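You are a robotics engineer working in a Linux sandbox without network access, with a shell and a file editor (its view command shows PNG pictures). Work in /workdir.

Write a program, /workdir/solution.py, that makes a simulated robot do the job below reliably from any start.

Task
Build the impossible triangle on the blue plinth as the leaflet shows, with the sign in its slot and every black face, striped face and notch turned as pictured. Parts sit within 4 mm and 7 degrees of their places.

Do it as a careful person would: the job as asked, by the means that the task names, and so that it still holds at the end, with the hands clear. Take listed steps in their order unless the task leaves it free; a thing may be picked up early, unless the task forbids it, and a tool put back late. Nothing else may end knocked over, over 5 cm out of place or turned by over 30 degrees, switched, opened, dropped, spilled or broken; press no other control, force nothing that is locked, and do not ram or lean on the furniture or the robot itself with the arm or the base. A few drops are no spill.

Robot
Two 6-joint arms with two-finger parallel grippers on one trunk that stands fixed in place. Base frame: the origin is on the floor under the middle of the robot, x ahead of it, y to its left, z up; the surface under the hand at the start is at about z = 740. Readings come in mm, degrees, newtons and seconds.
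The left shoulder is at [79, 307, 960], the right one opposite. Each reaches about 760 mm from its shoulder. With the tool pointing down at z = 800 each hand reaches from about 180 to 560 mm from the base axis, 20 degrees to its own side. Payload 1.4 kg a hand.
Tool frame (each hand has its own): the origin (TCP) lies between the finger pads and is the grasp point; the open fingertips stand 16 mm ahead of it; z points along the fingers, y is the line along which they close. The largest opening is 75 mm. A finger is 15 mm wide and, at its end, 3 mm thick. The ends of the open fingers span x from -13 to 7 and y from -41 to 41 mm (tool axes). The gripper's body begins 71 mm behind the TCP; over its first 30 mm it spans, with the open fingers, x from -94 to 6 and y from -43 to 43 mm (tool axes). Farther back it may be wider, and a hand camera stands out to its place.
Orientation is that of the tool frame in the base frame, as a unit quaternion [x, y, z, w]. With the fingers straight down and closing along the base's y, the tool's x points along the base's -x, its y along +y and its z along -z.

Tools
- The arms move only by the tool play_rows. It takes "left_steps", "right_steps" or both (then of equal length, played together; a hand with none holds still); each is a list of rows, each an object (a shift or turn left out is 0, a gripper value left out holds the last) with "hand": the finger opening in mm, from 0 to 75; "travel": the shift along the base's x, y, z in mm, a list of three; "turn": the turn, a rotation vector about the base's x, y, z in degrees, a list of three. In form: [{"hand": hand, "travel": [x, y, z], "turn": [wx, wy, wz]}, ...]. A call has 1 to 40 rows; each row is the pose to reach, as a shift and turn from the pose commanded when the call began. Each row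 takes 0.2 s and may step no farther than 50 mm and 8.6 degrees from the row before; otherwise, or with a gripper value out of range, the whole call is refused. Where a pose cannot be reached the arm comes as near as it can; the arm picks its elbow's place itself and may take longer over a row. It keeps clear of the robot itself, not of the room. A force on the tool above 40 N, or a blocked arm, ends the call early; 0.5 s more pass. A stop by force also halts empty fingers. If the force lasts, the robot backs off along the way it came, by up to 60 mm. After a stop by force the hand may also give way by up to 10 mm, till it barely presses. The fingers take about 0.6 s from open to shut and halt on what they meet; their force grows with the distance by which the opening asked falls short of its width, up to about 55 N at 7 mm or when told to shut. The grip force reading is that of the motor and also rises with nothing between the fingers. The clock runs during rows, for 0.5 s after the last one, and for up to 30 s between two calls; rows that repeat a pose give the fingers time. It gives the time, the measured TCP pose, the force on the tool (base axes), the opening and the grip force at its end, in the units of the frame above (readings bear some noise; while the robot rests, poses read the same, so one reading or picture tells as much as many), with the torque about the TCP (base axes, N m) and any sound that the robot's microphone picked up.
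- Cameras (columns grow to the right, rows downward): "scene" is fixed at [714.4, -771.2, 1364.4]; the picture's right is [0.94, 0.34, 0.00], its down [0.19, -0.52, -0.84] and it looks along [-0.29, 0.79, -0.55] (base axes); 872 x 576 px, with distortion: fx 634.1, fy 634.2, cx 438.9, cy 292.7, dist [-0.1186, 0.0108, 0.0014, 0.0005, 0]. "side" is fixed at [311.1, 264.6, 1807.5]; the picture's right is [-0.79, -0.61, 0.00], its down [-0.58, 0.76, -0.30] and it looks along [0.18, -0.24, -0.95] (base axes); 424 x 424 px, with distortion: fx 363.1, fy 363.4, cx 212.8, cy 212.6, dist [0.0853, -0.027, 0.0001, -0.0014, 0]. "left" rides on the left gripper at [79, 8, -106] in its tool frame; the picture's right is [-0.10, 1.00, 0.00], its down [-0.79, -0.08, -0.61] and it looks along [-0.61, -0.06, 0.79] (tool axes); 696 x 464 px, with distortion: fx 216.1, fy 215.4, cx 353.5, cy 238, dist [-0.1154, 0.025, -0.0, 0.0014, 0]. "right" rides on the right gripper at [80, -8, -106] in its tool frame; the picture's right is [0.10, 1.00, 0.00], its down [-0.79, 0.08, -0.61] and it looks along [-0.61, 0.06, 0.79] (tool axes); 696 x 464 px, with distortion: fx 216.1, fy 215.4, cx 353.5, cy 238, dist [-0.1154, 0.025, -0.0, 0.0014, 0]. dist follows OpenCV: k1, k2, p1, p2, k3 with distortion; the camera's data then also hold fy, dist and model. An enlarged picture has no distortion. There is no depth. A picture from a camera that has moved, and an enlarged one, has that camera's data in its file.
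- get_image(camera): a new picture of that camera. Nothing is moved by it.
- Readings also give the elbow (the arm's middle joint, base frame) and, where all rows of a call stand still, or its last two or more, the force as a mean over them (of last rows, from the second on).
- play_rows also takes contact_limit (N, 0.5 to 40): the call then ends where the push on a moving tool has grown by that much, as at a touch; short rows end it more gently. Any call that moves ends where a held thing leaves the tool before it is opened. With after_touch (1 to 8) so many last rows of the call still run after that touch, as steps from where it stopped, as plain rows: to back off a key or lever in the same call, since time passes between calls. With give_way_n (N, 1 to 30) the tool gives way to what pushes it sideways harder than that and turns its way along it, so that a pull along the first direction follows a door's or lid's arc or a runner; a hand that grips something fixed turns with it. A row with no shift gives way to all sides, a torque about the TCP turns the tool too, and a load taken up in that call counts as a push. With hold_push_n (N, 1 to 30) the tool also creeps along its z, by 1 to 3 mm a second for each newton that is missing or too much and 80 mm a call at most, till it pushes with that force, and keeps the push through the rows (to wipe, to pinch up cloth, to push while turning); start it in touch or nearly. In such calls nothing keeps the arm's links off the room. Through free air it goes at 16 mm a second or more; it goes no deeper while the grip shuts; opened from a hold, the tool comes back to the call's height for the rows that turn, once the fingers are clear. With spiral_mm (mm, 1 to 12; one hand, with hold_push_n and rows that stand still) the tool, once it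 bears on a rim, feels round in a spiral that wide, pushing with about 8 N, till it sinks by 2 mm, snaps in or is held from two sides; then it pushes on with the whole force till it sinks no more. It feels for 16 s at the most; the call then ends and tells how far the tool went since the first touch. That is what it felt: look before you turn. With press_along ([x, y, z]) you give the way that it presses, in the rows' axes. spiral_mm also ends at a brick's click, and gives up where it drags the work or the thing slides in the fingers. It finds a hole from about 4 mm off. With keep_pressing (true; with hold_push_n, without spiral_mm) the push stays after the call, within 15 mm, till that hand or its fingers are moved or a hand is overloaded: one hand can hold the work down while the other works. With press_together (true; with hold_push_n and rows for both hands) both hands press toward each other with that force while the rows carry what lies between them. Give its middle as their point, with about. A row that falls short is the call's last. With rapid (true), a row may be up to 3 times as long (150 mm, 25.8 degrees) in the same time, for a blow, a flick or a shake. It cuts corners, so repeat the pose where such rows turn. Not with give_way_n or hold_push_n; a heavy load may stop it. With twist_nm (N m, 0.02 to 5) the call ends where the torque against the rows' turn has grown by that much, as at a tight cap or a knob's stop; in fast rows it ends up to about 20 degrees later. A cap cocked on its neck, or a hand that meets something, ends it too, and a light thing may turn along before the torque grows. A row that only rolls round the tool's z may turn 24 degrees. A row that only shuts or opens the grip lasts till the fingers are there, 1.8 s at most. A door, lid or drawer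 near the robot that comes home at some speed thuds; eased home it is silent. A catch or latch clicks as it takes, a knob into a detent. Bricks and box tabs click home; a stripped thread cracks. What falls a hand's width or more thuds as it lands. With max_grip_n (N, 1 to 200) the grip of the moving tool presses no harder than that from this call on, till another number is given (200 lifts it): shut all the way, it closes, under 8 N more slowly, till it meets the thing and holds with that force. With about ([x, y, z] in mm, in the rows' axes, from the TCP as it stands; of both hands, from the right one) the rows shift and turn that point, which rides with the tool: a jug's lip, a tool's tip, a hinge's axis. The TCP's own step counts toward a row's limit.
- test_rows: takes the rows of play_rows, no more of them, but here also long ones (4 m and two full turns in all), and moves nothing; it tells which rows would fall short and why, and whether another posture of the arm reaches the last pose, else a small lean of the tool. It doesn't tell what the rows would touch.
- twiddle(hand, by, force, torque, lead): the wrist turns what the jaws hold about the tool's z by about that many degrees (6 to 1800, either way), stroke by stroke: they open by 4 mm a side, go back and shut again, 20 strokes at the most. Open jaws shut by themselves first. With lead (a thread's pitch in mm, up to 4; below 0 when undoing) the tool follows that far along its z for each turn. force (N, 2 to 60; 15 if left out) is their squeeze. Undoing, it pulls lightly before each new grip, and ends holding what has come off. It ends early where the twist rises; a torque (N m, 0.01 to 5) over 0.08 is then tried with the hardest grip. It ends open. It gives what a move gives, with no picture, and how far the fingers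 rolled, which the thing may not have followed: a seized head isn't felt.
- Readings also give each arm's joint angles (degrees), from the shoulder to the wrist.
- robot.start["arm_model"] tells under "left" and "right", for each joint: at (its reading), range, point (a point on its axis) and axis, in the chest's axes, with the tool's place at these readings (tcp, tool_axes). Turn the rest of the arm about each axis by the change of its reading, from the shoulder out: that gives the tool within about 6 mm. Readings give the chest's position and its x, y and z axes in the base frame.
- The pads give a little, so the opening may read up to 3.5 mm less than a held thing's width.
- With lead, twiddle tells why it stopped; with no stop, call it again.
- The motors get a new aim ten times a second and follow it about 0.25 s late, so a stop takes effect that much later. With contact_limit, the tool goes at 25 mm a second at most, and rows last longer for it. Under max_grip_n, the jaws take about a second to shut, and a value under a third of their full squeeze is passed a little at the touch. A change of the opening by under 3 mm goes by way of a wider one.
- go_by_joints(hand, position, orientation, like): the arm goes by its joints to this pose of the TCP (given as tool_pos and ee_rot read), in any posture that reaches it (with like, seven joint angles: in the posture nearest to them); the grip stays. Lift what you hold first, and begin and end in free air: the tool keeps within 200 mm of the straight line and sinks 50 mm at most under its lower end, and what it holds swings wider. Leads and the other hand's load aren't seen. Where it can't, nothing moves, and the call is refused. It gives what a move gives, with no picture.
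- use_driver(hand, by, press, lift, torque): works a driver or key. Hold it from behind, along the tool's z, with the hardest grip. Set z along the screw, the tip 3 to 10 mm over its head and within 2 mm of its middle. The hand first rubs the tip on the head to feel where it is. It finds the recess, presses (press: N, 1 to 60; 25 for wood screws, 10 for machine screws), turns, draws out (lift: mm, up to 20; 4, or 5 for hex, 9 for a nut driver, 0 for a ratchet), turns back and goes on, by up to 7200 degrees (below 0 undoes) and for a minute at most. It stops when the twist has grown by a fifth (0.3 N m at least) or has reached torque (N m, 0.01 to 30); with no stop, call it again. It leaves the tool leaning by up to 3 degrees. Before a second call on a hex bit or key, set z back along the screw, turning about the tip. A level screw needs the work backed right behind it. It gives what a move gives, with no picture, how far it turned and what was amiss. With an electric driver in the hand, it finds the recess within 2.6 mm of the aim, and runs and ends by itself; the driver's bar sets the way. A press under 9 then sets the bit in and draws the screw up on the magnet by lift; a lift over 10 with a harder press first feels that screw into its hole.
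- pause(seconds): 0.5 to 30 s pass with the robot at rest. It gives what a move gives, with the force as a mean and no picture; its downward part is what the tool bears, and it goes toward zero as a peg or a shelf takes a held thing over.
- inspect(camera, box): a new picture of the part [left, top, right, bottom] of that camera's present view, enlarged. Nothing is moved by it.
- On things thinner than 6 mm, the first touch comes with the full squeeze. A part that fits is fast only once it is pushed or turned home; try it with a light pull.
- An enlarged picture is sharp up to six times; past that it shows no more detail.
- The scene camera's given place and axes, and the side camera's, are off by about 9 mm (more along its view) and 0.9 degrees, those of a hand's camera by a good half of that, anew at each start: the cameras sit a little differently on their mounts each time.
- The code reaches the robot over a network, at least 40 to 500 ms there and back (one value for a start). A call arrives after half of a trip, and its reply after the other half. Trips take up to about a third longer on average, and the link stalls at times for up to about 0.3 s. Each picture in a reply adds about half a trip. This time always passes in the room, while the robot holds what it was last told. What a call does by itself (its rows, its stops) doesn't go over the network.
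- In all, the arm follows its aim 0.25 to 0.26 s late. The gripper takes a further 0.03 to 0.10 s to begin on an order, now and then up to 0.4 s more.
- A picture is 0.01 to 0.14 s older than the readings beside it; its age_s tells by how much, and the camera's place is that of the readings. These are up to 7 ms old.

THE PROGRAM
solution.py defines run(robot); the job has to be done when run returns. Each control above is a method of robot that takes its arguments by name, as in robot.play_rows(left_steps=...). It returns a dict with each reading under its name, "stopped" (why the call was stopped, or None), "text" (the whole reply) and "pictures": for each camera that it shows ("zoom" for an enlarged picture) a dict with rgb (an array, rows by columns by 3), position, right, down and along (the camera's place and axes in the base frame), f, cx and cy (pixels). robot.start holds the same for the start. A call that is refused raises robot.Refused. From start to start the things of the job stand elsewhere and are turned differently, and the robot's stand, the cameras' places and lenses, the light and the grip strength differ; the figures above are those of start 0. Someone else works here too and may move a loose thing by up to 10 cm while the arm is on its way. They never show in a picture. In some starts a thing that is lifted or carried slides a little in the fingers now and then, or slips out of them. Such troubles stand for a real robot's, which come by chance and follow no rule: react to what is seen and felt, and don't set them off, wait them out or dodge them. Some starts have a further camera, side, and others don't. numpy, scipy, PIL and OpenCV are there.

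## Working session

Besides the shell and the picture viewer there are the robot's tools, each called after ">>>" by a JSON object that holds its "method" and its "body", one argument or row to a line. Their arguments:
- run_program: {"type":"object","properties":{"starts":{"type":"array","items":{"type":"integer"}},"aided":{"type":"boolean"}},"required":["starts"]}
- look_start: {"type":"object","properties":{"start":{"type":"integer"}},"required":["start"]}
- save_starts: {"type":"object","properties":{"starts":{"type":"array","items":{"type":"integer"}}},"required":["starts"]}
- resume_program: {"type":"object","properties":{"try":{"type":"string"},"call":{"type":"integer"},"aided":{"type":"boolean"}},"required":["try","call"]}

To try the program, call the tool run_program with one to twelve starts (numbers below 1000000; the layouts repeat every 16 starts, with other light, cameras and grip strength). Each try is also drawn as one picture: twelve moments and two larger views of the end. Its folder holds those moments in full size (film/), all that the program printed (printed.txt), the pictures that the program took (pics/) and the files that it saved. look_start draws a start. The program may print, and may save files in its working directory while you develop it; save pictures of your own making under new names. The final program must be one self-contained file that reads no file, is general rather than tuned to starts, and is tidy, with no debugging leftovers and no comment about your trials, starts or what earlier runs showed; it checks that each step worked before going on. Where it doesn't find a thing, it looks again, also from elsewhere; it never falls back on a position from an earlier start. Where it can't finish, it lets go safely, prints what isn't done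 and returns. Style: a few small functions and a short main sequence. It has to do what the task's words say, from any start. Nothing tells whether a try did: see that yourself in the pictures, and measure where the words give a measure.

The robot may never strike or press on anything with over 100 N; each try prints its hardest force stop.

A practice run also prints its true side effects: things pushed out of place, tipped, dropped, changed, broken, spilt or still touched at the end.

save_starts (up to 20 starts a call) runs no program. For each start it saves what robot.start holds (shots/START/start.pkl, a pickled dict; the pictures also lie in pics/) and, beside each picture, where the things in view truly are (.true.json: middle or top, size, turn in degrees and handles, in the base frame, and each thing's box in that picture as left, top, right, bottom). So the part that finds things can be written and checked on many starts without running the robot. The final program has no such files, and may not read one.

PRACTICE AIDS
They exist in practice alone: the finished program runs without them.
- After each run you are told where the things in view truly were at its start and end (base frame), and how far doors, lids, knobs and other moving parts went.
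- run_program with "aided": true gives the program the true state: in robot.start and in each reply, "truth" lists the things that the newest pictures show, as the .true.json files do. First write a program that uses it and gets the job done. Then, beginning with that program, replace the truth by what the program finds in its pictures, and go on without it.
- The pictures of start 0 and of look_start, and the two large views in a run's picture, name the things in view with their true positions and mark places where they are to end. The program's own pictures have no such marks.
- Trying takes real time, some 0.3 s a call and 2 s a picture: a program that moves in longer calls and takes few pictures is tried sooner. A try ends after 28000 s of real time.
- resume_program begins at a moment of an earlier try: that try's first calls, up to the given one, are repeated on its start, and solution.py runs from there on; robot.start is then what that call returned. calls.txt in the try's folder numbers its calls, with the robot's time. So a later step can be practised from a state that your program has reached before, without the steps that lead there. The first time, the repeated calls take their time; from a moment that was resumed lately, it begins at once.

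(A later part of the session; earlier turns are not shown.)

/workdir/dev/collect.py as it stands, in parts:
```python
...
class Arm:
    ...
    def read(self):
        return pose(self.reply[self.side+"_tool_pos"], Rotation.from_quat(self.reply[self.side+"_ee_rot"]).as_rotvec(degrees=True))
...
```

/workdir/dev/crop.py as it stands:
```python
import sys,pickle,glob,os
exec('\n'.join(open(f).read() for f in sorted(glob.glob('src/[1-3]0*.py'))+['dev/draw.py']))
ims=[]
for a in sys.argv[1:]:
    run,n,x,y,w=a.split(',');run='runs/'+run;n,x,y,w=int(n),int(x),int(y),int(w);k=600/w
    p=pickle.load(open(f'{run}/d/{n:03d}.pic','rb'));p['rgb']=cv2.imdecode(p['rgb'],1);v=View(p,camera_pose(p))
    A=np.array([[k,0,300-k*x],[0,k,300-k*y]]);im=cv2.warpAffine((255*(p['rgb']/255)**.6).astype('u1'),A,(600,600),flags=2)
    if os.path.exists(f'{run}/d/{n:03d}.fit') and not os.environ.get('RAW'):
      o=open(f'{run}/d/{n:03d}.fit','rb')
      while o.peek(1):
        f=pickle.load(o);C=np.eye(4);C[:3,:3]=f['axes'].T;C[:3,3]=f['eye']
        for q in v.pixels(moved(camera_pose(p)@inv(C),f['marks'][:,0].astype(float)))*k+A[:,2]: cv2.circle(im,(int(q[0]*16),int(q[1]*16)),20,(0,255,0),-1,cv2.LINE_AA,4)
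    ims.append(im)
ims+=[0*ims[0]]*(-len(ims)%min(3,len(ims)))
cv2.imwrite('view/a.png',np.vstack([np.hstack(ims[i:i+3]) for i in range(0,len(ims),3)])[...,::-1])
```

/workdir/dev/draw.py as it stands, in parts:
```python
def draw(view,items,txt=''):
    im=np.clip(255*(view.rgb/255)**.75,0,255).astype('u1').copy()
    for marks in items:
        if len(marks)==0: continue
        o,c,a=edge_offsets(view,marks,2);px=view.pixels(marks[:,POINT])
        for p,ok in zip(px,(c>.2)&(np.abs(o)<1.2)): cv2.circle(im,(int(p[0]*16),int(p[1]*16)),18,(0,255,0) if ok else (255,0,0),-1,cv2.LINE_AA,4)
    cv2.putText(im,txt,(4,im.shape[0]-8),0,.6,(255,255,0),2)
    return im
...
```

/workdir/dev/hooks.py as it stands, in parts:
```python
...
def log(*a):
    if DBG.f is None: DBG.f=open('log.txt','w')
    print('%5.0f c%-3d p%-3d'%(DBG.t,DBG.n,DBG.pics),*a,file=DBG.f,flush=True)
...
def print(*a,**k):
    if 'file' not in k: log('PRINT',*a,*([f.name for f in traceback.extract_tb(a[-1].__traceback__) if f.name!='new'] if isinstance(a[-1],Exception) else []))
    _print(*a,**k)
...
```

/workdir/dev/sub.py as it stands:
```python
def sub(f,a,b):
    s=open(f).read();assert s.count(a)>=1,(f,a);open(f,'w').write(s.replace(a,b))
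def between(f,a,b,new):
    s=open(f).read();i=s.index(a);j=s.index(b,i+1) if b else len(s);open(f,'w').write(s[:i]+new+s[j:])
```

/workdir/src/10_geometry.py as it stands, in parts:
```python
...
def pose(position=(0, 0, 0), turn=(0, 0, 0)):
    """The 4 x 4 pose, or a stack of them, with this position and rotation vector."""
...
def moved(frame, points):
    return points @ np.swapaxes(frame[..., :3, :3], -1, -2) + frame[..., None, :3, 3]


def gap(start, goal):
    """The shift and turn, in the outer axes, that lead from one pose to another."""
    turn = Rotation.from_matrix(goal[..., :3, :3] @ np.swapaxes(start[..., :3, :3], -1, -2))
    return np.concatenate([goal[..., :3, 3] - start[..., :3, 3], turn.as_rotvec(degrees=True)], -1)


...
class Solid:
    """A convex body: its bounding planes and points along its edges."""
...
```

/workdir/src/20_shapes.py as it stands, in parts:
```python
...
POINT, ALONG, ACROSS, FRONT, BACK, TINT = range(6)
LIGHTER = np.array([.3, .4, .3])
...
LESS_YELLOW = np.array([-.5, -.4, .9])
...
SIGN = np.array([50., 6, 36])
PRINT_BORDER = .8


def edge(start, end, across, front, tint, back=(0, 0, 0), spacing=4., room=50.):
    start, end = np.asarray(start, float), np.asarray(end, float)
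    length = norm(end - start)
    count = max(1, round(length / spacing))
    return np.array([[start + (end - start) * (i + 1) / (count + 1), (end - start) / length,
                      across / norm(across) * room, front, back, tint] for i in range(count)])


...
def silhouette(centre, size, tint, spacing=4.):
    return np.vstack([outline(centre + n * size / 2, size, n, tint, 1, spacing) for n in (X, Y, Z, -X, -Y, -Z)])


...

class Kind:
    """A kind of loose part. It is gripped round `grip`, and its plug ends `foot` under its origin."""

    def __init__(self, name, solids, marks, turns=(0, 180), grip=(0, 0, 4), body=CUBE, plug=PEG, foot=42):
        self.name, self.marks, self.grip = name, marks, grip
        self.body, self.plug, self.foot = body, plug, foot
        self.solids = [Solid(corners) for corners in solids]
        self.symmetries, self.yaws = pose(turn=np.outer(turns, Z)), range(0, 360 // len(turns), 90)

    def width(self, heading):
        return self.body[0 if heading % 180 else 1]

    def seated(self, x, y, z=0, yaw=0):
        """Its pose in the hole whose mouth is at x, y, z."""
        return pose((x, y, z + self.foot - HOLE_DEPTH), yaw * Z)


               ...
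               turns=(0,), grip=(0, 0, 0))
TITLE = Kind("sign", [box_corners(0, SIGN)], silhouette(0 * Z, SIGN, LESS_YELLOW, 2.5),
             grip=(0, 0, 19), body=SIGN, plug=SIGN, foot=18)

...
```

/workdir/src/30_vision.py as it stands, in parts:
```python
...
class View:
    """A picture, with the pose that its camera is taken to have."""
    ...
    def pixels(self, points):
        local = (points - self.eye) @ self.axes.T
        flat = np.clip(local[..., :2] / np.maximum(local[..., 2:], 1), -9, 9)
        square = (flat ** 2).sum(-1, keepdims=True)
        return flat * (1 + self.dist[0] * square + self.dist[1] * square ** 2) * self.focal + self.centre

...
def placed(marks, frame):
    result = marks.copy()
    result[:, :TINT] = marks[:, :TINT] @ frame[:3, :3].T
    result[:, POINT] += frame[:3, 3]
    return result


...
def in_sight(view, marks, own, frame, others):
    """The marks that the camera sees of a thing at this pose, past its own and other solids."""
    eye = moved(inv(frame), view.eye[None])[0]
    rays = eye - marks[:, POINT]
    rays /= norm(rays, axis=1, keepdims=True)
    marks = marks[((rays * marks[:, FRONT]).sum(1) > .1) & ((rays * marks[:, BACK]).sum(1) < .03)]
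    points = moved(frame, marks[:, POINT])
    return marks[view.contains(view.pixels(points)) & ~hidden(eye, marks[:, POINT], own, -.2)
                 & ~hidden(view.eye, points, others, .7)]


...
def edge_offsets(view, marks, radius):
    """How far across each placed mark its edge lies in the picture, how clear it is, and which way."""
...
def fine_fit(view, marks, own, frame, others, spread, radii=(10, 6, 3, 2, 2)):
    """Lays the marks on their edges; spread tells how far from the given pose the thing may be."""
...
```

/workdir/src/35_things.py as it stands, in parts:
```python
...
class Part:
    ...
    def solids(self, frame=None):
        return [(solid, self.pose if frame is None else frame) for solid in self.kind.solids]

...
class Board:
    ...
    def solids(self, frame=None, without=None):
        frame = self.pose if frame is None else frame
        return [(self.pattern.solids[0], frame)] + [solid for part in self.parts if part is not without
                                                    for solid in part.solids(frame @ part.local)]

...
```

View /workdir/view/a.png

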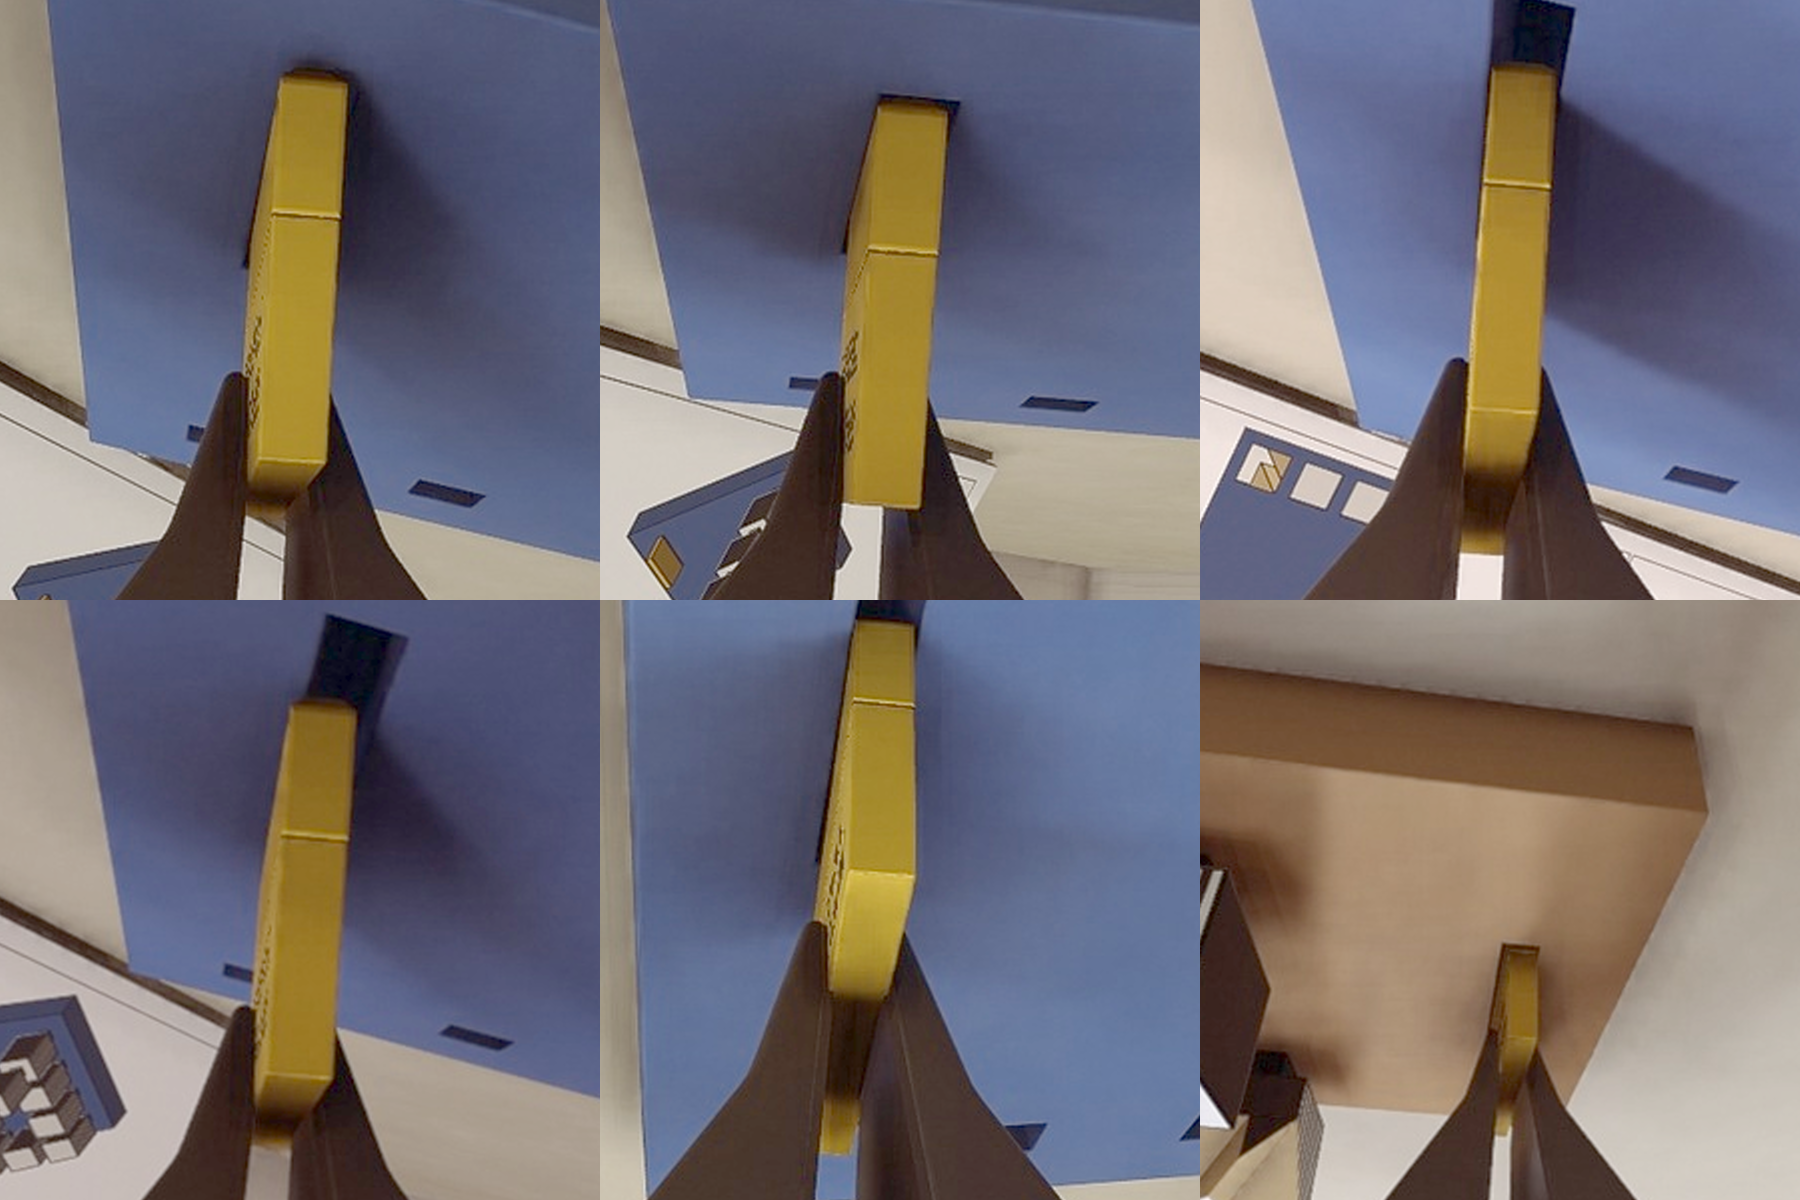

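```bash
cd /workdir && cat > dev/sg.py <<'E'
import sys,pickle,glob,os,re
exec('\n'.join(open(f).read() for f in sorted(glob.glob('src/[1-3]0*.py'))+['dev/draw.py']))
np.set_printoptions(precision=1,suppress=True,linewidth=200,floatmode='fixed',sign=' ')
def load(run,n):
    f=pickle.load(open(f'{run}/d/{n:03d}.fit','rb'))
    p=pickle.load(open(f'{run}/d/{n:03d}.pic','rb'));p['rgb']=cv2.imdecode(p['rgb'],1);C=np.eye(4);C[:3,:3]=f['axes'].T;C[:3,3]=f['eye']
    tool=f['others'][6][1];T=inv(tool)
    return View(p,T@C),T@f['frame'],T@f['pose'],[(S(c),T@a) for c,a in f['others']],tool
_S={}
def S(c):
    k=c.tobytes()
    if k not in _S:_S[k]=Solid(c)
    return _S[k]
def held(run):
    L=open(run+'/log.txt').read().split('\n');on=False;out=[]
    for i,l in enumerate(L):
        if '  held' in l: on=True
        if 'opened' in l: on=False
        m=re.search(r'p(\d+) +fit (\d+) ',l)
        if m and on and int(m[2])==288:
            k=re.search(r'(slide|press) +c \[(.*?)\] tilt \[(.*?)\]',L[i+2]);out.append((int(m[1]),k and k[1],k and np.array(k[2].split(),float)))
    return out
if __name__=='__main__':
    for run in sorted(glob.glob('runs/019*')+glob.glob('runs/021*')): print(run,[(n,k) for n,k,c in held(run)][:12])
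E
python3 dev/sg.py | cut -c1-200; cat dev/draw.py
```

```text
runs/019_start33 [(18, None), (21, None), (24, 'slide'), (26, 'slide'), (28, 'slide'), (30, 'slide'), (32, 'press')]
runs/019_start35 [(18, None), (26, None), (30, None), (34, 'slide'), (36, 'slide'), (38, 'press'), (41, None), (47, 'slide'), (49, 'slide'), (51, 'press')]
runs/019_start36 [(19, None), (22, None), (26, 'slide'), (28, 'slide'), (30, 'slide'), (32, 'press')]
runs/019_start37 [(18, None), (21, None), (25, 'slide'), (27, 'slide'), (29, 'press')]
runs/019_start38 [(20, None), (23, None), (26, 'slide'), (28, 'slide'), (30, 'slide'), (32, 'press')]
runs/019_start39 [(20, None), (24, None), (27, 'slide'), (29, 'slide'), (31, 'press')]
runs/019_start40 [(18, None), (21, None), (24, 'slide'), (26, 'slide'), (28, 'press')]
runs/019_start42 [(19, None), (23, None), (27, 'slide'), (29, 'slide'), (31, 'press')]
runs/019_start43 [(19, None), (23, None), (28, 'slide'), (30, 'slide'), (32, 'slide'), (34, 'press')]
runs/019_start45 []
runs/019_start46 [(20, None), (23, None), (26, 'slide'), (28, 'slide'), (30, 'press')]
runs/019_start47 [(18, None), (21, None), (26, 'slide'), (28, 'slide'), (30, 'press')]
runs/021_start1005 [(28, None), (31, None), (35, 'slide'), (37, 'slide'), (39, 'press')]
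runs/021_start1008 [(26, None), (29, None), (32, 'slide'), (34, 'slide'), (36, 'press')]
runs/021_start1012 [(26, None), (29, None), (33, 'slide'), (35, 'slide'), (37, 'press')]
runs/021_start1014 [(27, None), (31, None), (35, 'slide'), (37, 'slide'), (39, 'slide'), (41, 'press')]
runs/021_start2005 [(18, None), (22, None), (26, 'slide'), (28, 'slide'), (30, 'press')]
runs/021_start2007 [(19, None), (22, None), (26, 'slide'), (28, 'slide'), (30, 'press'), (32, None), (35, 'slide'), (37, 'slide'), (39, 'press')]
runs/021_start2009 [(18, None), (21, None), (24, 'slide'), (26, 'slide'), (28, 'press')]
runs/021_start3003 [(18, None), (22, None), (26, 'slide'), (28, 'slide'), (30, 'slide'), (32, 'press')]
runs/021_start3004 [(19, None), (23, None), (27, 'slide'), (29, 'slide'), (31, 'press')]
runs/021_start4014 [(19, None), (23, None), (27, 'slide'), (29, 'slide'), (31, 'press')]
runs/021_start4015 [(25, None), (28, None), (32, 'slide'), (34, 'slide'), (36, 'press')]
runs/021_start5010 [(18, None), (22, None), (26, 'slide'), (28, 'slide'), (30, 'press'), (33, None), (37, 'slide'), (39, 'slide'), (41, None), (44, 'slide'), (46, 'slide'), (48, 'slide')]
def draw(view,items,txt=''):
    im=np.clip(255*(view.rgb/255)**.75,0,255).astype('u1').copy()
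    for marks in items:
        if len(marks)==0: continue
        o,c,a=edge_offsets(view,marks,2);px=view.pixels(marks[:,POINT])
        for p,ok in zip(px,(c>.2)&(np.abs(o)<1.2)): cv2.circle(im,(int(p[0]*16),int(p[1]*16)),18,(0,255,0) if ok else (255,0,0),-1,cv2.LINE_AA,4)
    cv2.putText(im,txt,(4,im.shape[0]-8),0,.6,(255,255,0),2)
    return im
def sheet(ims,path,cols=3,sc=.85):
    ims=[cv2.resize(i,(int(696*sc),int(464*sc)),interpolation=cv2.INTER_AREA) for i in ims]
    ims+=[0*ims[0]]*(-len(ims)%cols)
    cv2.imwrite(path,np.vstack([np.hstack(ims[i:i+cols]) for i in range(0,len(ims),cols)])[...,::-1])
```

```bash
cd /workdir && python3 dev/crop.py 019_start36,19,348,232,400 019_start47,21,348,232,400 019_start38,26,348,232,400 021_start5010,18,355,290,300 021_start1012,29,355,290,300 019_start33,21,355,270,300
```

```text
(no output)
```

View /workdir/view/a.png

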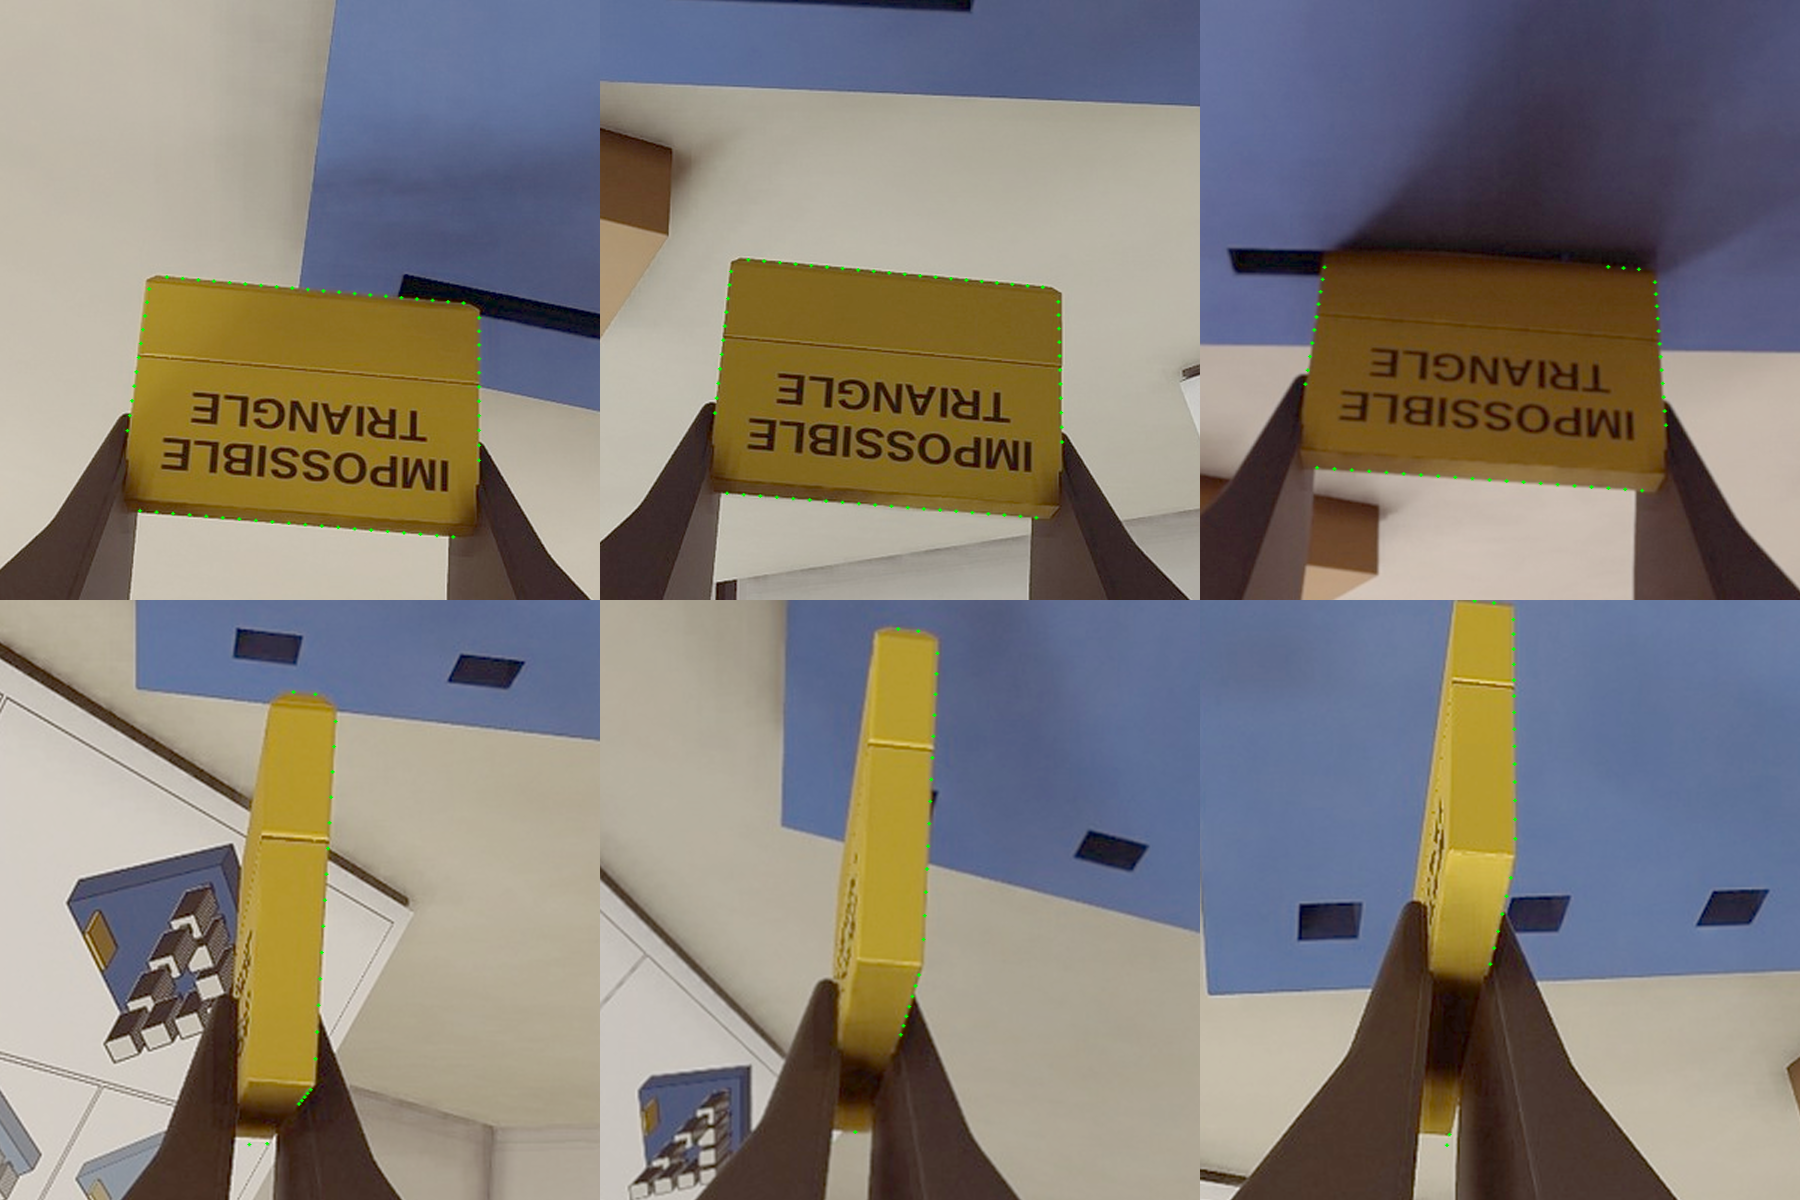

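```bash
cd /workdir && cp -r src src_021 && python3 - <<'E'
exec(open('dev/sub.py').read())
sub('src/30_vision.py','''    marks = marks[((rays * marks[:, FRONT]).sum(1) > .1) & ((rays * marks[:, BACK]).sum(1) < .03)]
''','''    front, back = (rays * marks[:, FRONT]).sum(1), (rays * marks[:, BACK]).sum(1)
    marks = marks[(front > np.where(back, .01, .1)) & (back < .01)]
''')
sub('src/20_shapes.py','''class Kind:''','''def sign_marks():
    """Its outline, and the groove and the top edge on its ends, which tell its pose when it is seen end on."""
    coarse, fine = (silhouette(0 * Z, SIGN, LESS_YELLOW, spacing) for spacing in (3, 1.2))
    marks = np.vstack([coarse[coarse[:, ALONG, 1] == 0], fine[fine[:, ALONG, 1] != 0]])
    marks[marks[:, POINT, 2] == -18, POINT] *= 1 - CHAMFER / SIGN
    return np.vstack([marks] + [edge((25 * end, -3, z), (25 * end, 3, z), way * Z, end * X, LIGHTER, spacing=1.2, room=9)
                                for end in (-1, 1) for z, way in ((-4, -1), (17.6, 1))])


class Kind:''')
sub('src/20_shapes.py','PRINT_BORDER = .8\n','PRINT_BORDER = .8\nCHAMFER = 1\n')
sub('src/20_shapes.py','''silhouette(0 * Z, SIGN, LESS_YELLOW, 2.5),
             grip''','''sign_marks(), grip''')
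E
cat > dev/sg2.py <<'E'
__name__='x';exec(open('dev/sg.py').read())
own=[(s,np.eye(4)) for s in TITLE.solids]
for run in sorted(glob.glob('runs/019*')+glob.glob('runs/021*')):
    H=held(run)[:7];o=[]
    for n,k,c in H:
        v,f0,f1,others,tool=load(run,n)
        if not o: ref=f1
        fits=[fine_fit(v,TITLE.marks,own,pose(turn=a*Y)@f1,others,np.array([3,1.5,3,2,6,2.])) for a in np.arange(-16,17,4)]
        b=max(fits,key=lambda f:f.score);g=gap(np.eye(4),inv(ref)@b.pose)
        o.append('%s%d/%d(%.1f,%.1f,%.1f)'%((k or ' ')[0],b.found,b.shown,*(g[[0,2,4]] if abs(ref[1,1])>.7 else g[[1,2,3]])))
    print(run[14:],*o)
E
python3 dev/sg2.py
```

```text
33  28/29(0.9,-0.5,-1.9)  27/28(0.9,-0.5,-1.9) s28/29(0.9,-0.6,-1.9) s28/29(0.9,-0.6,-1.9) s28/29(0.9,-0.6,-1.9) s28/29(0.9,-0.6,-1.9) p25/26(0.9,-0.6,-1.8)
35  33/33(1.0,-0.6,-1.9)  33/33(0.9,-0.6,-1.7)  34/34(0.8,-0.8,-1.9) s33/33(0.9,-0.6,-1.6) s32/32(0.8,-0.7,-1.7) p33/33(1.0,-0.6,-2.1)  34/34(0.9,-0.7,-2.3)
36  35/37(-0.5,-2.0,-3.7)  34/35(0.1,-0.3,-3.1) s23/34(-0.4,-0.2,-4.3) s21/34(-0.6,-0.1,-4.6) s26/34(-0.2,-0.3,-6.6) p22/27(0.1,-0.0,1.5)
37  31/31(-2.5,1.1,0.4)  31/32(-2.6,1.2,0.3) s30/31(-2.7,1.4,0.2) s27/30(-2.7,1.3,0.3) p21/21(-0.3,0.1,-0.1)
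38  33/37(-0.2,-0.3,-2.5)  29/37(0.0,-0.5,-2.8) s24/34(-0.3,-0.9,-9.1) s30/36(-0.3,-0.2,-2.8) s30/35(-0.0,-0.5,-5.3) p26/28(-0.7,-0.4,-7.4)
39  50/50(-1.0,-0.2,-2.0)  50/50(-0.9,-0.4,-2.0) s51/51(-1.0,-0.3,-1.8) s47/47(-1.0,-0.3,-2.0) p41/41(-2.2,0.5,-1.0)
40  28/30(0.9,-0.2,1.2)  28/30(0.9,-0.2,1.2) s28/30(1.1,0.0,1.5) s26/29(1.1,0.0,1.5) p18/19(-0.0,-0.2,1.7)
42  30/35(-0.9,-0.4,1.3)  30/30(-1.3,-1.2,-0.4) s30/30(-1.0,-0.7,0.8) s34/34(-1.1,-1.0,0.1) p23/23(-1.5,-1.1,-0.4)
43  28/30(-0.5,-0.3,-1.1)  29/30(-0.2,-0.6,-0.8) s28/31(-0.4,-0.5,-0.7) s27/30(-0.4,-0.3,-1.1) s28/30(-0.5,-0.3,-1.1) p24/24(-0.7,-0.1,-0.5)
45
46  29/31(0.2,-0.6,1.4)  30/31(0.0,-0.7,1.4) s31/31(0.0,-0.7,1.4) s28/29(-0.1,-0.8,1.4) p20/21(0.5,-0.3,1.1)
47  33/37(-0.2,-0.3,-3.7)  28/36(-0.3,-0.1,-5.4) s25/35(-0.4,-0.2,-6.3) s25/34(-0.5,-0.1,-7.8) p25/28(-1.0,-0.2,-6.3)
1005  31/33(-1.9,0.2,0.1)  32/33(-2.1,0.4,0.0) s32/33(-1.6,-1.2,3.3) s30/31(-2.0,0.4,-0.1) p25/25(-2.2,0.4,0.1)
1008  33/33(-2.1,0.4,0.2)  33/33(-2.1,0.4,0.3) s33/33(-2.1,0.5,0.2) s31/31(-2.3,0.6,-0.1) p25/25(-2.4,0.6,0.1)
1012  35/35(2.5,0.9,-0.6)  35/35(2.6,1.0,-0.5) s34/34(2.5,1.0,-0.6) s33/33(2.6,1.0,-0.5) p27/27(2.6,1.0,-0.6)
1014  27/27(-1.1,-0.4,1.4)  27/27(-1.0,-0.5,1.4) s28/28(-0.6,-1.1,1.9) s26/26(-1.0,-0.4,1.4) s26/26(-1.0,-0.5,1.4) p23/23(-0.6,-1.0,1.8)
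2005  25/29(-1.0,-0.2,0.3)  29/29(-0.6,-0.8,0.8) s28/28(-0.5,-0.8,0.8) s28/28(-0.5,-0.9,0.8) p24/24(-0.6,-0.7,0.8)
2007  48/48(0.9,-0.1,1.2)  48/48(0.8,-0.2,1.2) s46/46(0.9,-0.1,1.1) s46/46(0.8,-0.2,1.0) p48/48(0.9,-0.2,1.0)  48/48(0.9,-0.2,1.1) s47/47(1.0,-0.1,1.0)
2009  31/31(-1.9,0.3,0.1)  31/31(-2.0,0.3,0.2) s29/31(-2.1,0.4,0.2) s29/30(-2.0,0.3,0.2) p17/17(0.2,0.1,0.1)
3003  35/35(-0.7,-0.8,1.6)  33/34(-0.7,-0.8,1.7) s35/35(-0.8,-0.6,1.6) s34/34(-0.6,-0.8,1.8) s34/34(-0.6,-0.8,1.8) p26/26(-0.7,-0.6,1.5)
3004  33/33(-2.0,0.5,-0.2)  33/33(-2.0,0.5,-0.1) s34/34(-1.8,-3.0,-1.7) s33/33(-1.8,-2.9,-1.9) p21/21(-1.2,-3.1,-0.9)
4014  31/31(0.8,-0.2,1.2)  30/30(0.8,-0.2,1.2) s31/31(0.9,-0.1,1.1) s30/28(0.8,-0.2,1.1) p20/20(1.4,0.2,1.0)
4015  30/30(-0.7,-0.2,-1.1)  29/29(-0.9,-0.1,-1.2) s28/28(-0.7,-0.2,-1.1) s27/27(-0.7,-0.2,-1.1) p19/19(1.3,-0.6,-1.6)
5010  32/35(1.3,-0.2,-0.9)  31/36(1.6,-0.1,-0.9) s29/35(1.4,-0.2,-0.8) s34/34(1.2,-0.2,-0.8) p29/35(3.0,1.1,-7.0)  29/37(3.1,1.2,-6.9) s29/37(3.0,1.2,-6.7)
```

```bash
cd /workdir && cat > dev/sg3.py <<'E'
__name__='x';exec(open('dev/sg.py').read())
own=[(s,np.eye(4)) for s in TITLE.solids];ims=[]
for a in sys.argv[1:]:
    run,n=a.split(',');v,f0,f1,others,tool=load('runs/'+run,int(n))
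    fits=[fine_fit(v,TITLE.marks,own,pose(turn=a*Y)@f1,others,np.array([3,1.5,3,2,6,2.])) for a in np.arange(-16,17,4)]
    print(a,*['%d/%d:%.1f'%(f.found,f.shown,gap(f1,f.pose)[4]) for f in fits])
    b=max(fits,key=lambda f:f.score);m=placed(in_sight(v,TITLE.marks,own,b.pose,others),b.pose)
    P=v.pixels(moved(b.pose,TITLE.solids[0].corners));x,y=(P.min(0)+P.max(0))/2;k=560/np.ptp(P,axis=0).max()
    A=np.array([[k,0,300-k*x],[0,k,300-k*y]]);im=cv2.warpAffine((255*(v.rgb.clip(0,255)/255)**.6).astype('u1'),A,(600,600),flags=2)
    o,c,_=edge_offsets(v,m,2)
    for q,ok in zip(v.pixels(m[:,0])*k+A[:,2],(c>.2)&(abs(o)<1.2)): cv2.circle(im,(int(q[0]*16),int(q[1]*16)),30,(0,255,0) if ok else (255,0,0),-1,cv2.LINE_AA,4)
    ims.append(im)
ims+=[0*ims[0]]*(-len(ims)%min(3,len(ims)))
cv2.imwrite('view/a.png',cv2.resize(np.vstack([np.hstack(ims[i:i+3]) for i in range(0,len(ims),3)])[...,::-1],None,fx=.8,fy=.8,interpolation=3))
E
python3 dev/sg3.py 021_start5010,30 021_start5010,33 021_start5010,76 019_start47,26 019_start38,26 021_start3004,27 2>&1 | tail -8; grep -E 'fit 288' runs/021_start5010/log.txt | awk '{print $3}' | tr '\n' ' '
```

```text
021_start5010,30 11/29:-11.3 11/30:-7.3 11/31:-7.3 11/32:-3.7 17/31:1.7 29/35:5.8 28/34:10.3 28/35:11.5 13/34:14.8
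021_start5010,33 12/32:-14.8 12/32:-11.1 11/32:-7.3 13/33:-2.9 16/34:2.8 29/37:5.7 29/37:10.2 29/38:12.3 12/37:14.7
021_start5010,76 0/56:-16.0 0/56:-12.0 0/56:-8.0 4/56:-3.8 1/56:-0.5 0/56:4.0 0/56:8.0 0/56:12.0 0/56:16.0
019_start47,26 13/33:-15.6 20/37:-10.6 20/37:-6.0 23/36:-2.7 24/35:4.0 24/35:4.7 25/35:6.2 24/34:9.5 17/35:16.2
019_start38,26 12/30:-15.1 11/32:-11.4 19/37:-4.8 21/36:1.3 22/36:2.7 24/35:5.4 24/35:6.8 24/34:8.6 16/34:16.4
021_start3004,27 18/28:-13.4 20/30:-10.6 21/30:-8.2 24/31:-5.5 34/34:-1.8 34/34:-1.8 18/33:6.5 15/33:11.3 16/35:17.6
p15 p15 p18 p22 p26 p28 p30 p33 p37 p39 p41 p44 p46 p48 p50 p52 p55 p61 p63 p65 p67 p74 p78 p84 p86 p88 p90 p93 p97 p99 p101 p103 p106 p117 p121 p125 p127 p129 p131 p134 p138 p140 p142 p144 p147 p151 p153 p155 p157 p164 p167 p173 p175 p177 p179 p182 p186 p188 p190 p192 p195 p199 p201 p203 p205 p208 p214 p216 p218 p220 p227 p230 p233 p235 p237 p239 p242 p248 p250 p252 p254 p256 p259 p261 p268 p271 p274 p276 p278 p283 p285 p287 p289 p292 p296 p298 p300 p302 p304 p306 p312 p314 p316 p318 p325 p328 p341 p345 p351 p354 p357 p359 p370 p374 p377 p379 p384 p386 p390 p396 p398 p400 p402 p405 p411 p415 p421 p423 p425 p427 p430 p436 p438 p440 p442 
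```

View /workdir/view/a.png

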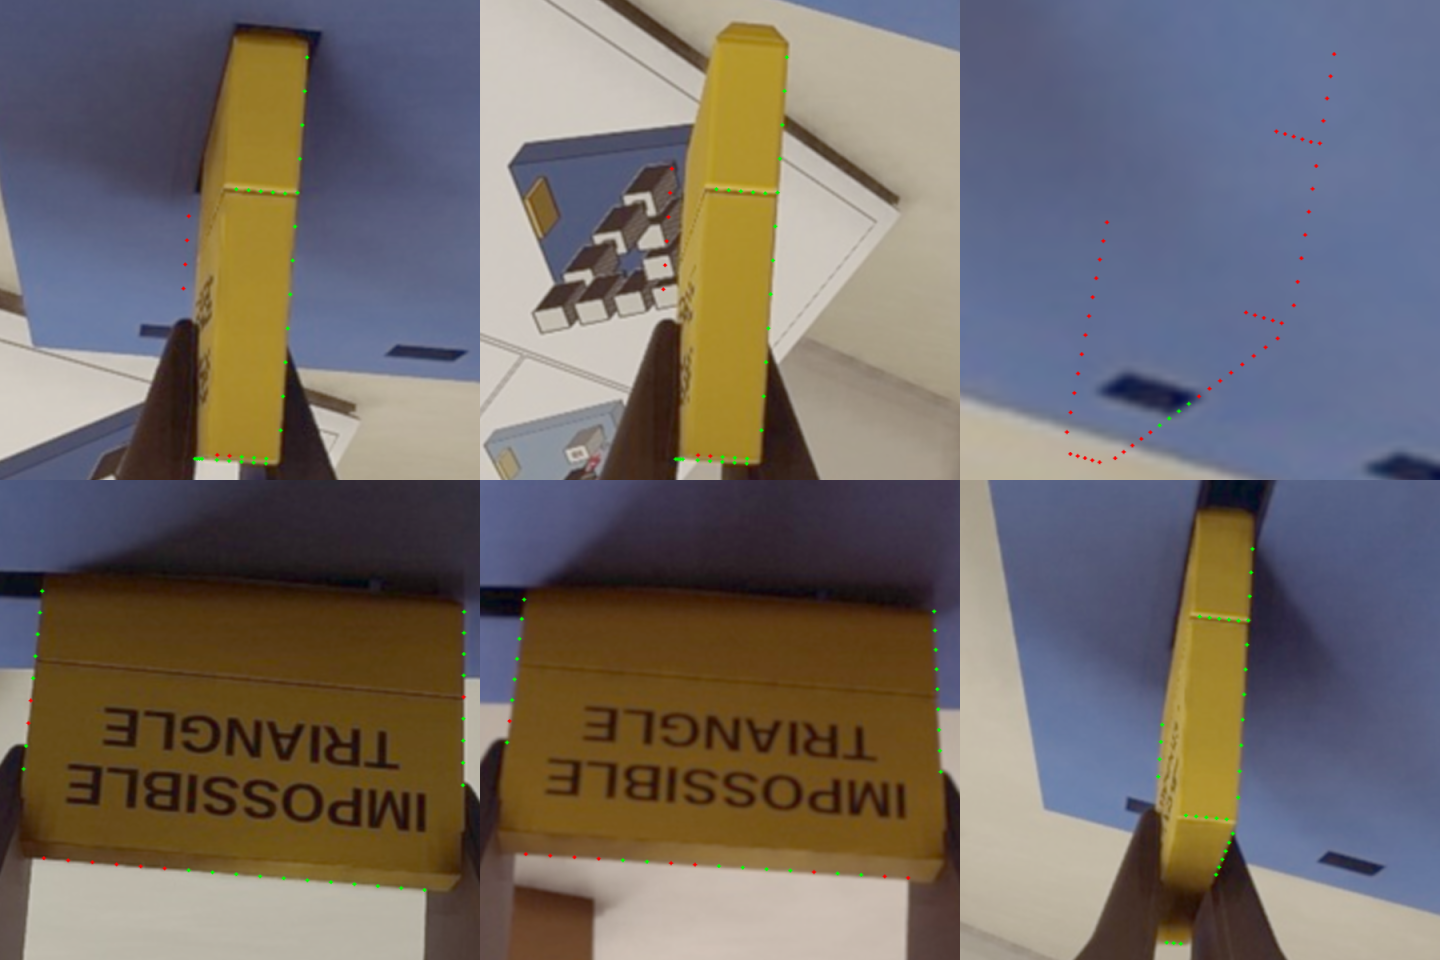

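```bash
cd /workdir && python3 - <<'E'
exec(open('dev/sub.py').read())
between('src/20_shapes.py','def sign_marks','class Kind','''def sign_marks():
    """Its outline, and the groove and the top edge on its ends, which tell its pose when it is seen end on."""
    coarse, fine = (silhouette(0 * Z, SIGN, LESS_YELLOW, spacing) for spacing in (2.5, 1.2))
    lines = [edge((25 * end, -3, z), (25 * end, 3, z), way * Z, end * X, LIGHTER, spacing=1.2, room=9)
             for end in (-1, 1) for z, way in ((-4, -1), (17.6, 1))]
    return np.vstack([coarse[coarse[:, ALONG, 1] == 0], fine[fine[:, ALONG, 1] != 0], *lines])


''')
sub('src/20_shapes.py','CHAMFER = 1\n','')
E
python3 dev/sg2.py; python3 dev/sg3.py 021_start5010,30 021_start5010,33 021_start5010,74 019_start47,21 021_start1012,29 021_start3004,27
```

```text
33  48/54(0.8,-0.7,-2.0)  50/55(-0.0,-2.1,-2.8) s38/39(1.0,-0.4,-1.9) s36/37(0.8,-0.7,-1.9) s35/36(0.8,-0.7,-1.9) s33/34(0.8,-0.7,-2.0) p27/28(0.9,-0.6,-1.8)
35  57/62(1.0,-0.6,-1.9)  57/62(-1.5,-1.3,-1.4)  57/63(-1.5,-1.4,-1.6) s49/53(0.7,-0.6,-1.5) s37/39(0.8,-0.7,-1.7) p37/37(1.0,-0.6,-2.1)  57/63(-1.5,-1.3,-2.0)
36  50/63(-0.2,0.0,0.8)  55/62(0.4,-0.1,0.6) s26/39(0.2,-0.6,-8.3) s24/40(-0.3,-0.0,-3.8) s31/38(-0.1,-0.4,-7.9) p27/31(-0.3,-0.2,-4.2)
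37  54/59(0.3,-0.2,-0.2)  55/60(0.1,-0.0,-0.3) s50/53(-2.1,0.7,0.7) s32/34(-2.7,1.3,0.3) p23/23(-0.3,0.1,-0.1)
38  53/64(0.1,-0.1,0.3)  52/63(0.2,-0.1,0.3) s27/41(-0.5,-0.4,-6.1) s31/40(-0.2,-0.4,-4.7) s33/41(-0.2,-0.4,-5.2) p29/32(-0.9,-0.6,-11.6)
39  56/61(2.0,-1.7,-2.7)  56/61(2.0,-1.7,-2.7) s56/57(-0.9,-0.3,-1.9) s52/52(-1.0,-0.3,-2.0) p47/47(-2.3,0.5,-1.0)
40  50/59(-1.7,-0.9,1.6)  52/58(-3.3,-1.9,3.5) s37/44(-0.4,1.4,7.9) s32/35(1.0,-0.0,1.5) p20/21(-0.0,-0.2,1.7)
42  49/59(-3.1,-0.2,3.0)  50/60(-1.6,0.4,3.3) s40/49(-0.8,0.1,2.5) s35/35(-1.4,-1.3,-0.5) p25/25(-1.5,-1.1,-0.5)
43  49/57(1.0,0.5,-5.1)  50/57(2.2,-1.1,-1.1) s37/37(-0.5,-0.4,-0.7) s34/34(-0.5,-0.3,-1.0) s32/32(-0.5,-0.3,-1.1) p27/27(-0.7,-0.1,-0.5)
45
46  51/59(0.2,-0.7,1.4)  53/59(0.0,-0.7,1.4) s53/54(-0.1,-0.7,1.5) s32/33(-0.1,-0.8,1.4) p22/23(0.4,-0.3,1.1)
47  54/63(0.1,-0.1,0.8)  47/62(0.2,0.1,0.1) s30/41(-0.1,-0.3,-8.5) s29/40(-0.3,-0.3,-9.2) p27/33(0.0,-0.1,1.0)
1005  53/61(-0.2,0.1,0.1)  53/61(0.1,0.1,-0.1) s42/43(-2.1,0.3,0.1) s34/35(-2.0,0.4,-0.1) p27/27(-2.1,0.4,0.1)
1008  55/61(0.2,-0.0,-0.0)  54/60(0.3,-0.1,0.1) s55/55(-2.0,0.4,0.2) s34/34(-2.3,0.6,-0.1) p27/27(-2.4,0.6,0.1)
1012  58/63(-0.1,-0.0,-0.1)  60/65(2.7,1.1,-0.5) s46/46(2.7,1.1,-0.6) s37/37(2.6,1.0,-0.5) p29/29(2.6,1.0,-0.6)
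1014  46/52(0.2,-0.1,-0.5)  46/52(0.4,-0.3,-0.4) s49/49(-0.4,-1.1,1.9) s32/32(-0.5,-1.1,1.8) s30/30(-0.6,-1.0,1.8) p26/26(-0.6,-1.0,1.8)
2005  49/57(-0.1,0.4,-1.6)  51/57(0.1,0.1,-1.3) s42/43(-1.3,-0.0,0.3) s34/34(-0.6,-0.8,0.8) p26/26(-0.6,-0.7,0.8)
2007  54/59(1.0,-0.1,1.2)  54/59(0.9,-0.2,1.2) s52/52(1.0,-0.1,1.0) s51/51(0.9,-0.2,1.0) p52/52(0.9,-0.2,1.0)  54/59(0.9,-0.2,1.1) s53/53(1.0,-0.1,1.0)
2009  53/59(0.1,0.1,0.0)  53/59(-0.1,0.1,0.0) s53/54(-2.0,0.3,0.2) s39/39(-2.0,0.3,0.2) p19/19(0.2,0.1,0.0)
3003  55/63(1.0,-0.7,0.6)  53/61(1.3,-0.1,-2.4) s58/58(-0.7,-0.7,1.6) s42/42(-0.6,-0.8,1.8) s41/41(-0.6,-0.8,1.8) p29/29(-0.7,-0.6,1.5)
3004  55/61(0.2,0.1,-0.5)  56/61(0.2,-0.0,-0.4) s44/47(-2.3,-2.4,-2.4) s40/40(-2.0,-2.9,-1.8) p23/23(-1.2,-3.1,-0.9)
4014  52/58(-1.9,-0.9,1.6)  52/58(-1.8,-0.9,1.5) s52/53(0.8,-0.2,1.1) s32/32(0.7,-0.2,1.2) p22/22(1.4,0.2,1.0)
4015  50/57(1.7,-0.9,-1.4)  53/57(1.7,-0.8,-1.6) s37/37(-0.8,-0.1,-1.2) s31/31(-0.7,-0.2,-1.1) p21/21(0.1,-0.3,-1.5)
5010  53/62(-1.2,0.2,2.1)  57/63(-0.5,-0.4,-0.8) s36/42(-3.0,-0.7,-0.6) s40/41(0.4,-0.3,-0.4) p31/37(3.7,-1.0,-12.2)  55/64(1.6,1.1,-6.5) s54/59(1.6,1.0,-6.6)
021_start5010,30 15/39:-11.9 18/34:-5.3 13/35:-4.0 14/37:-3.0 18/36:4.0 31/38:6.0 30/38:9.4 31/37:11.1 21/46:11.6
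021_start5010,33 26/62:-14.2 28/62:-11.1 37/61:-2.5 36/62:-0.5 35/63:0.4 55/64:5.3 52/59:5.6 55/64:5.6 41/64:7.6
021_start5010,74 21/62:-13.2 22/63:-10.3 25/63:-7.7 27/65:-1.5 28/58:1.3 28/58:2.8 30/58:5.4 15/58:11.2 14/59:14.7
019_start47,21 24/59:-14.5 25/64:-10.7 30/64:-5.3 46/62:-0.6 47/62:-0.5 47/62:-0.3 34/62:6.2 33/62:7.6 25/62:16.1
021_start1012,29 22/59:-14.2 24/44:-11.5 57/63:-1.8 58/63:0.3 58/63:0.3 58/63:0.3 60/65:0.8 48/65:4.4 36/58:16.4
021_start3004,27 30/49:-10.7 32/48:-8.5 38/45:-3.6 38/46:-3.2 44/47:-2.6 40/44:-1.8 39/62:5.5 36/62:8.2 38/62:14.9
```

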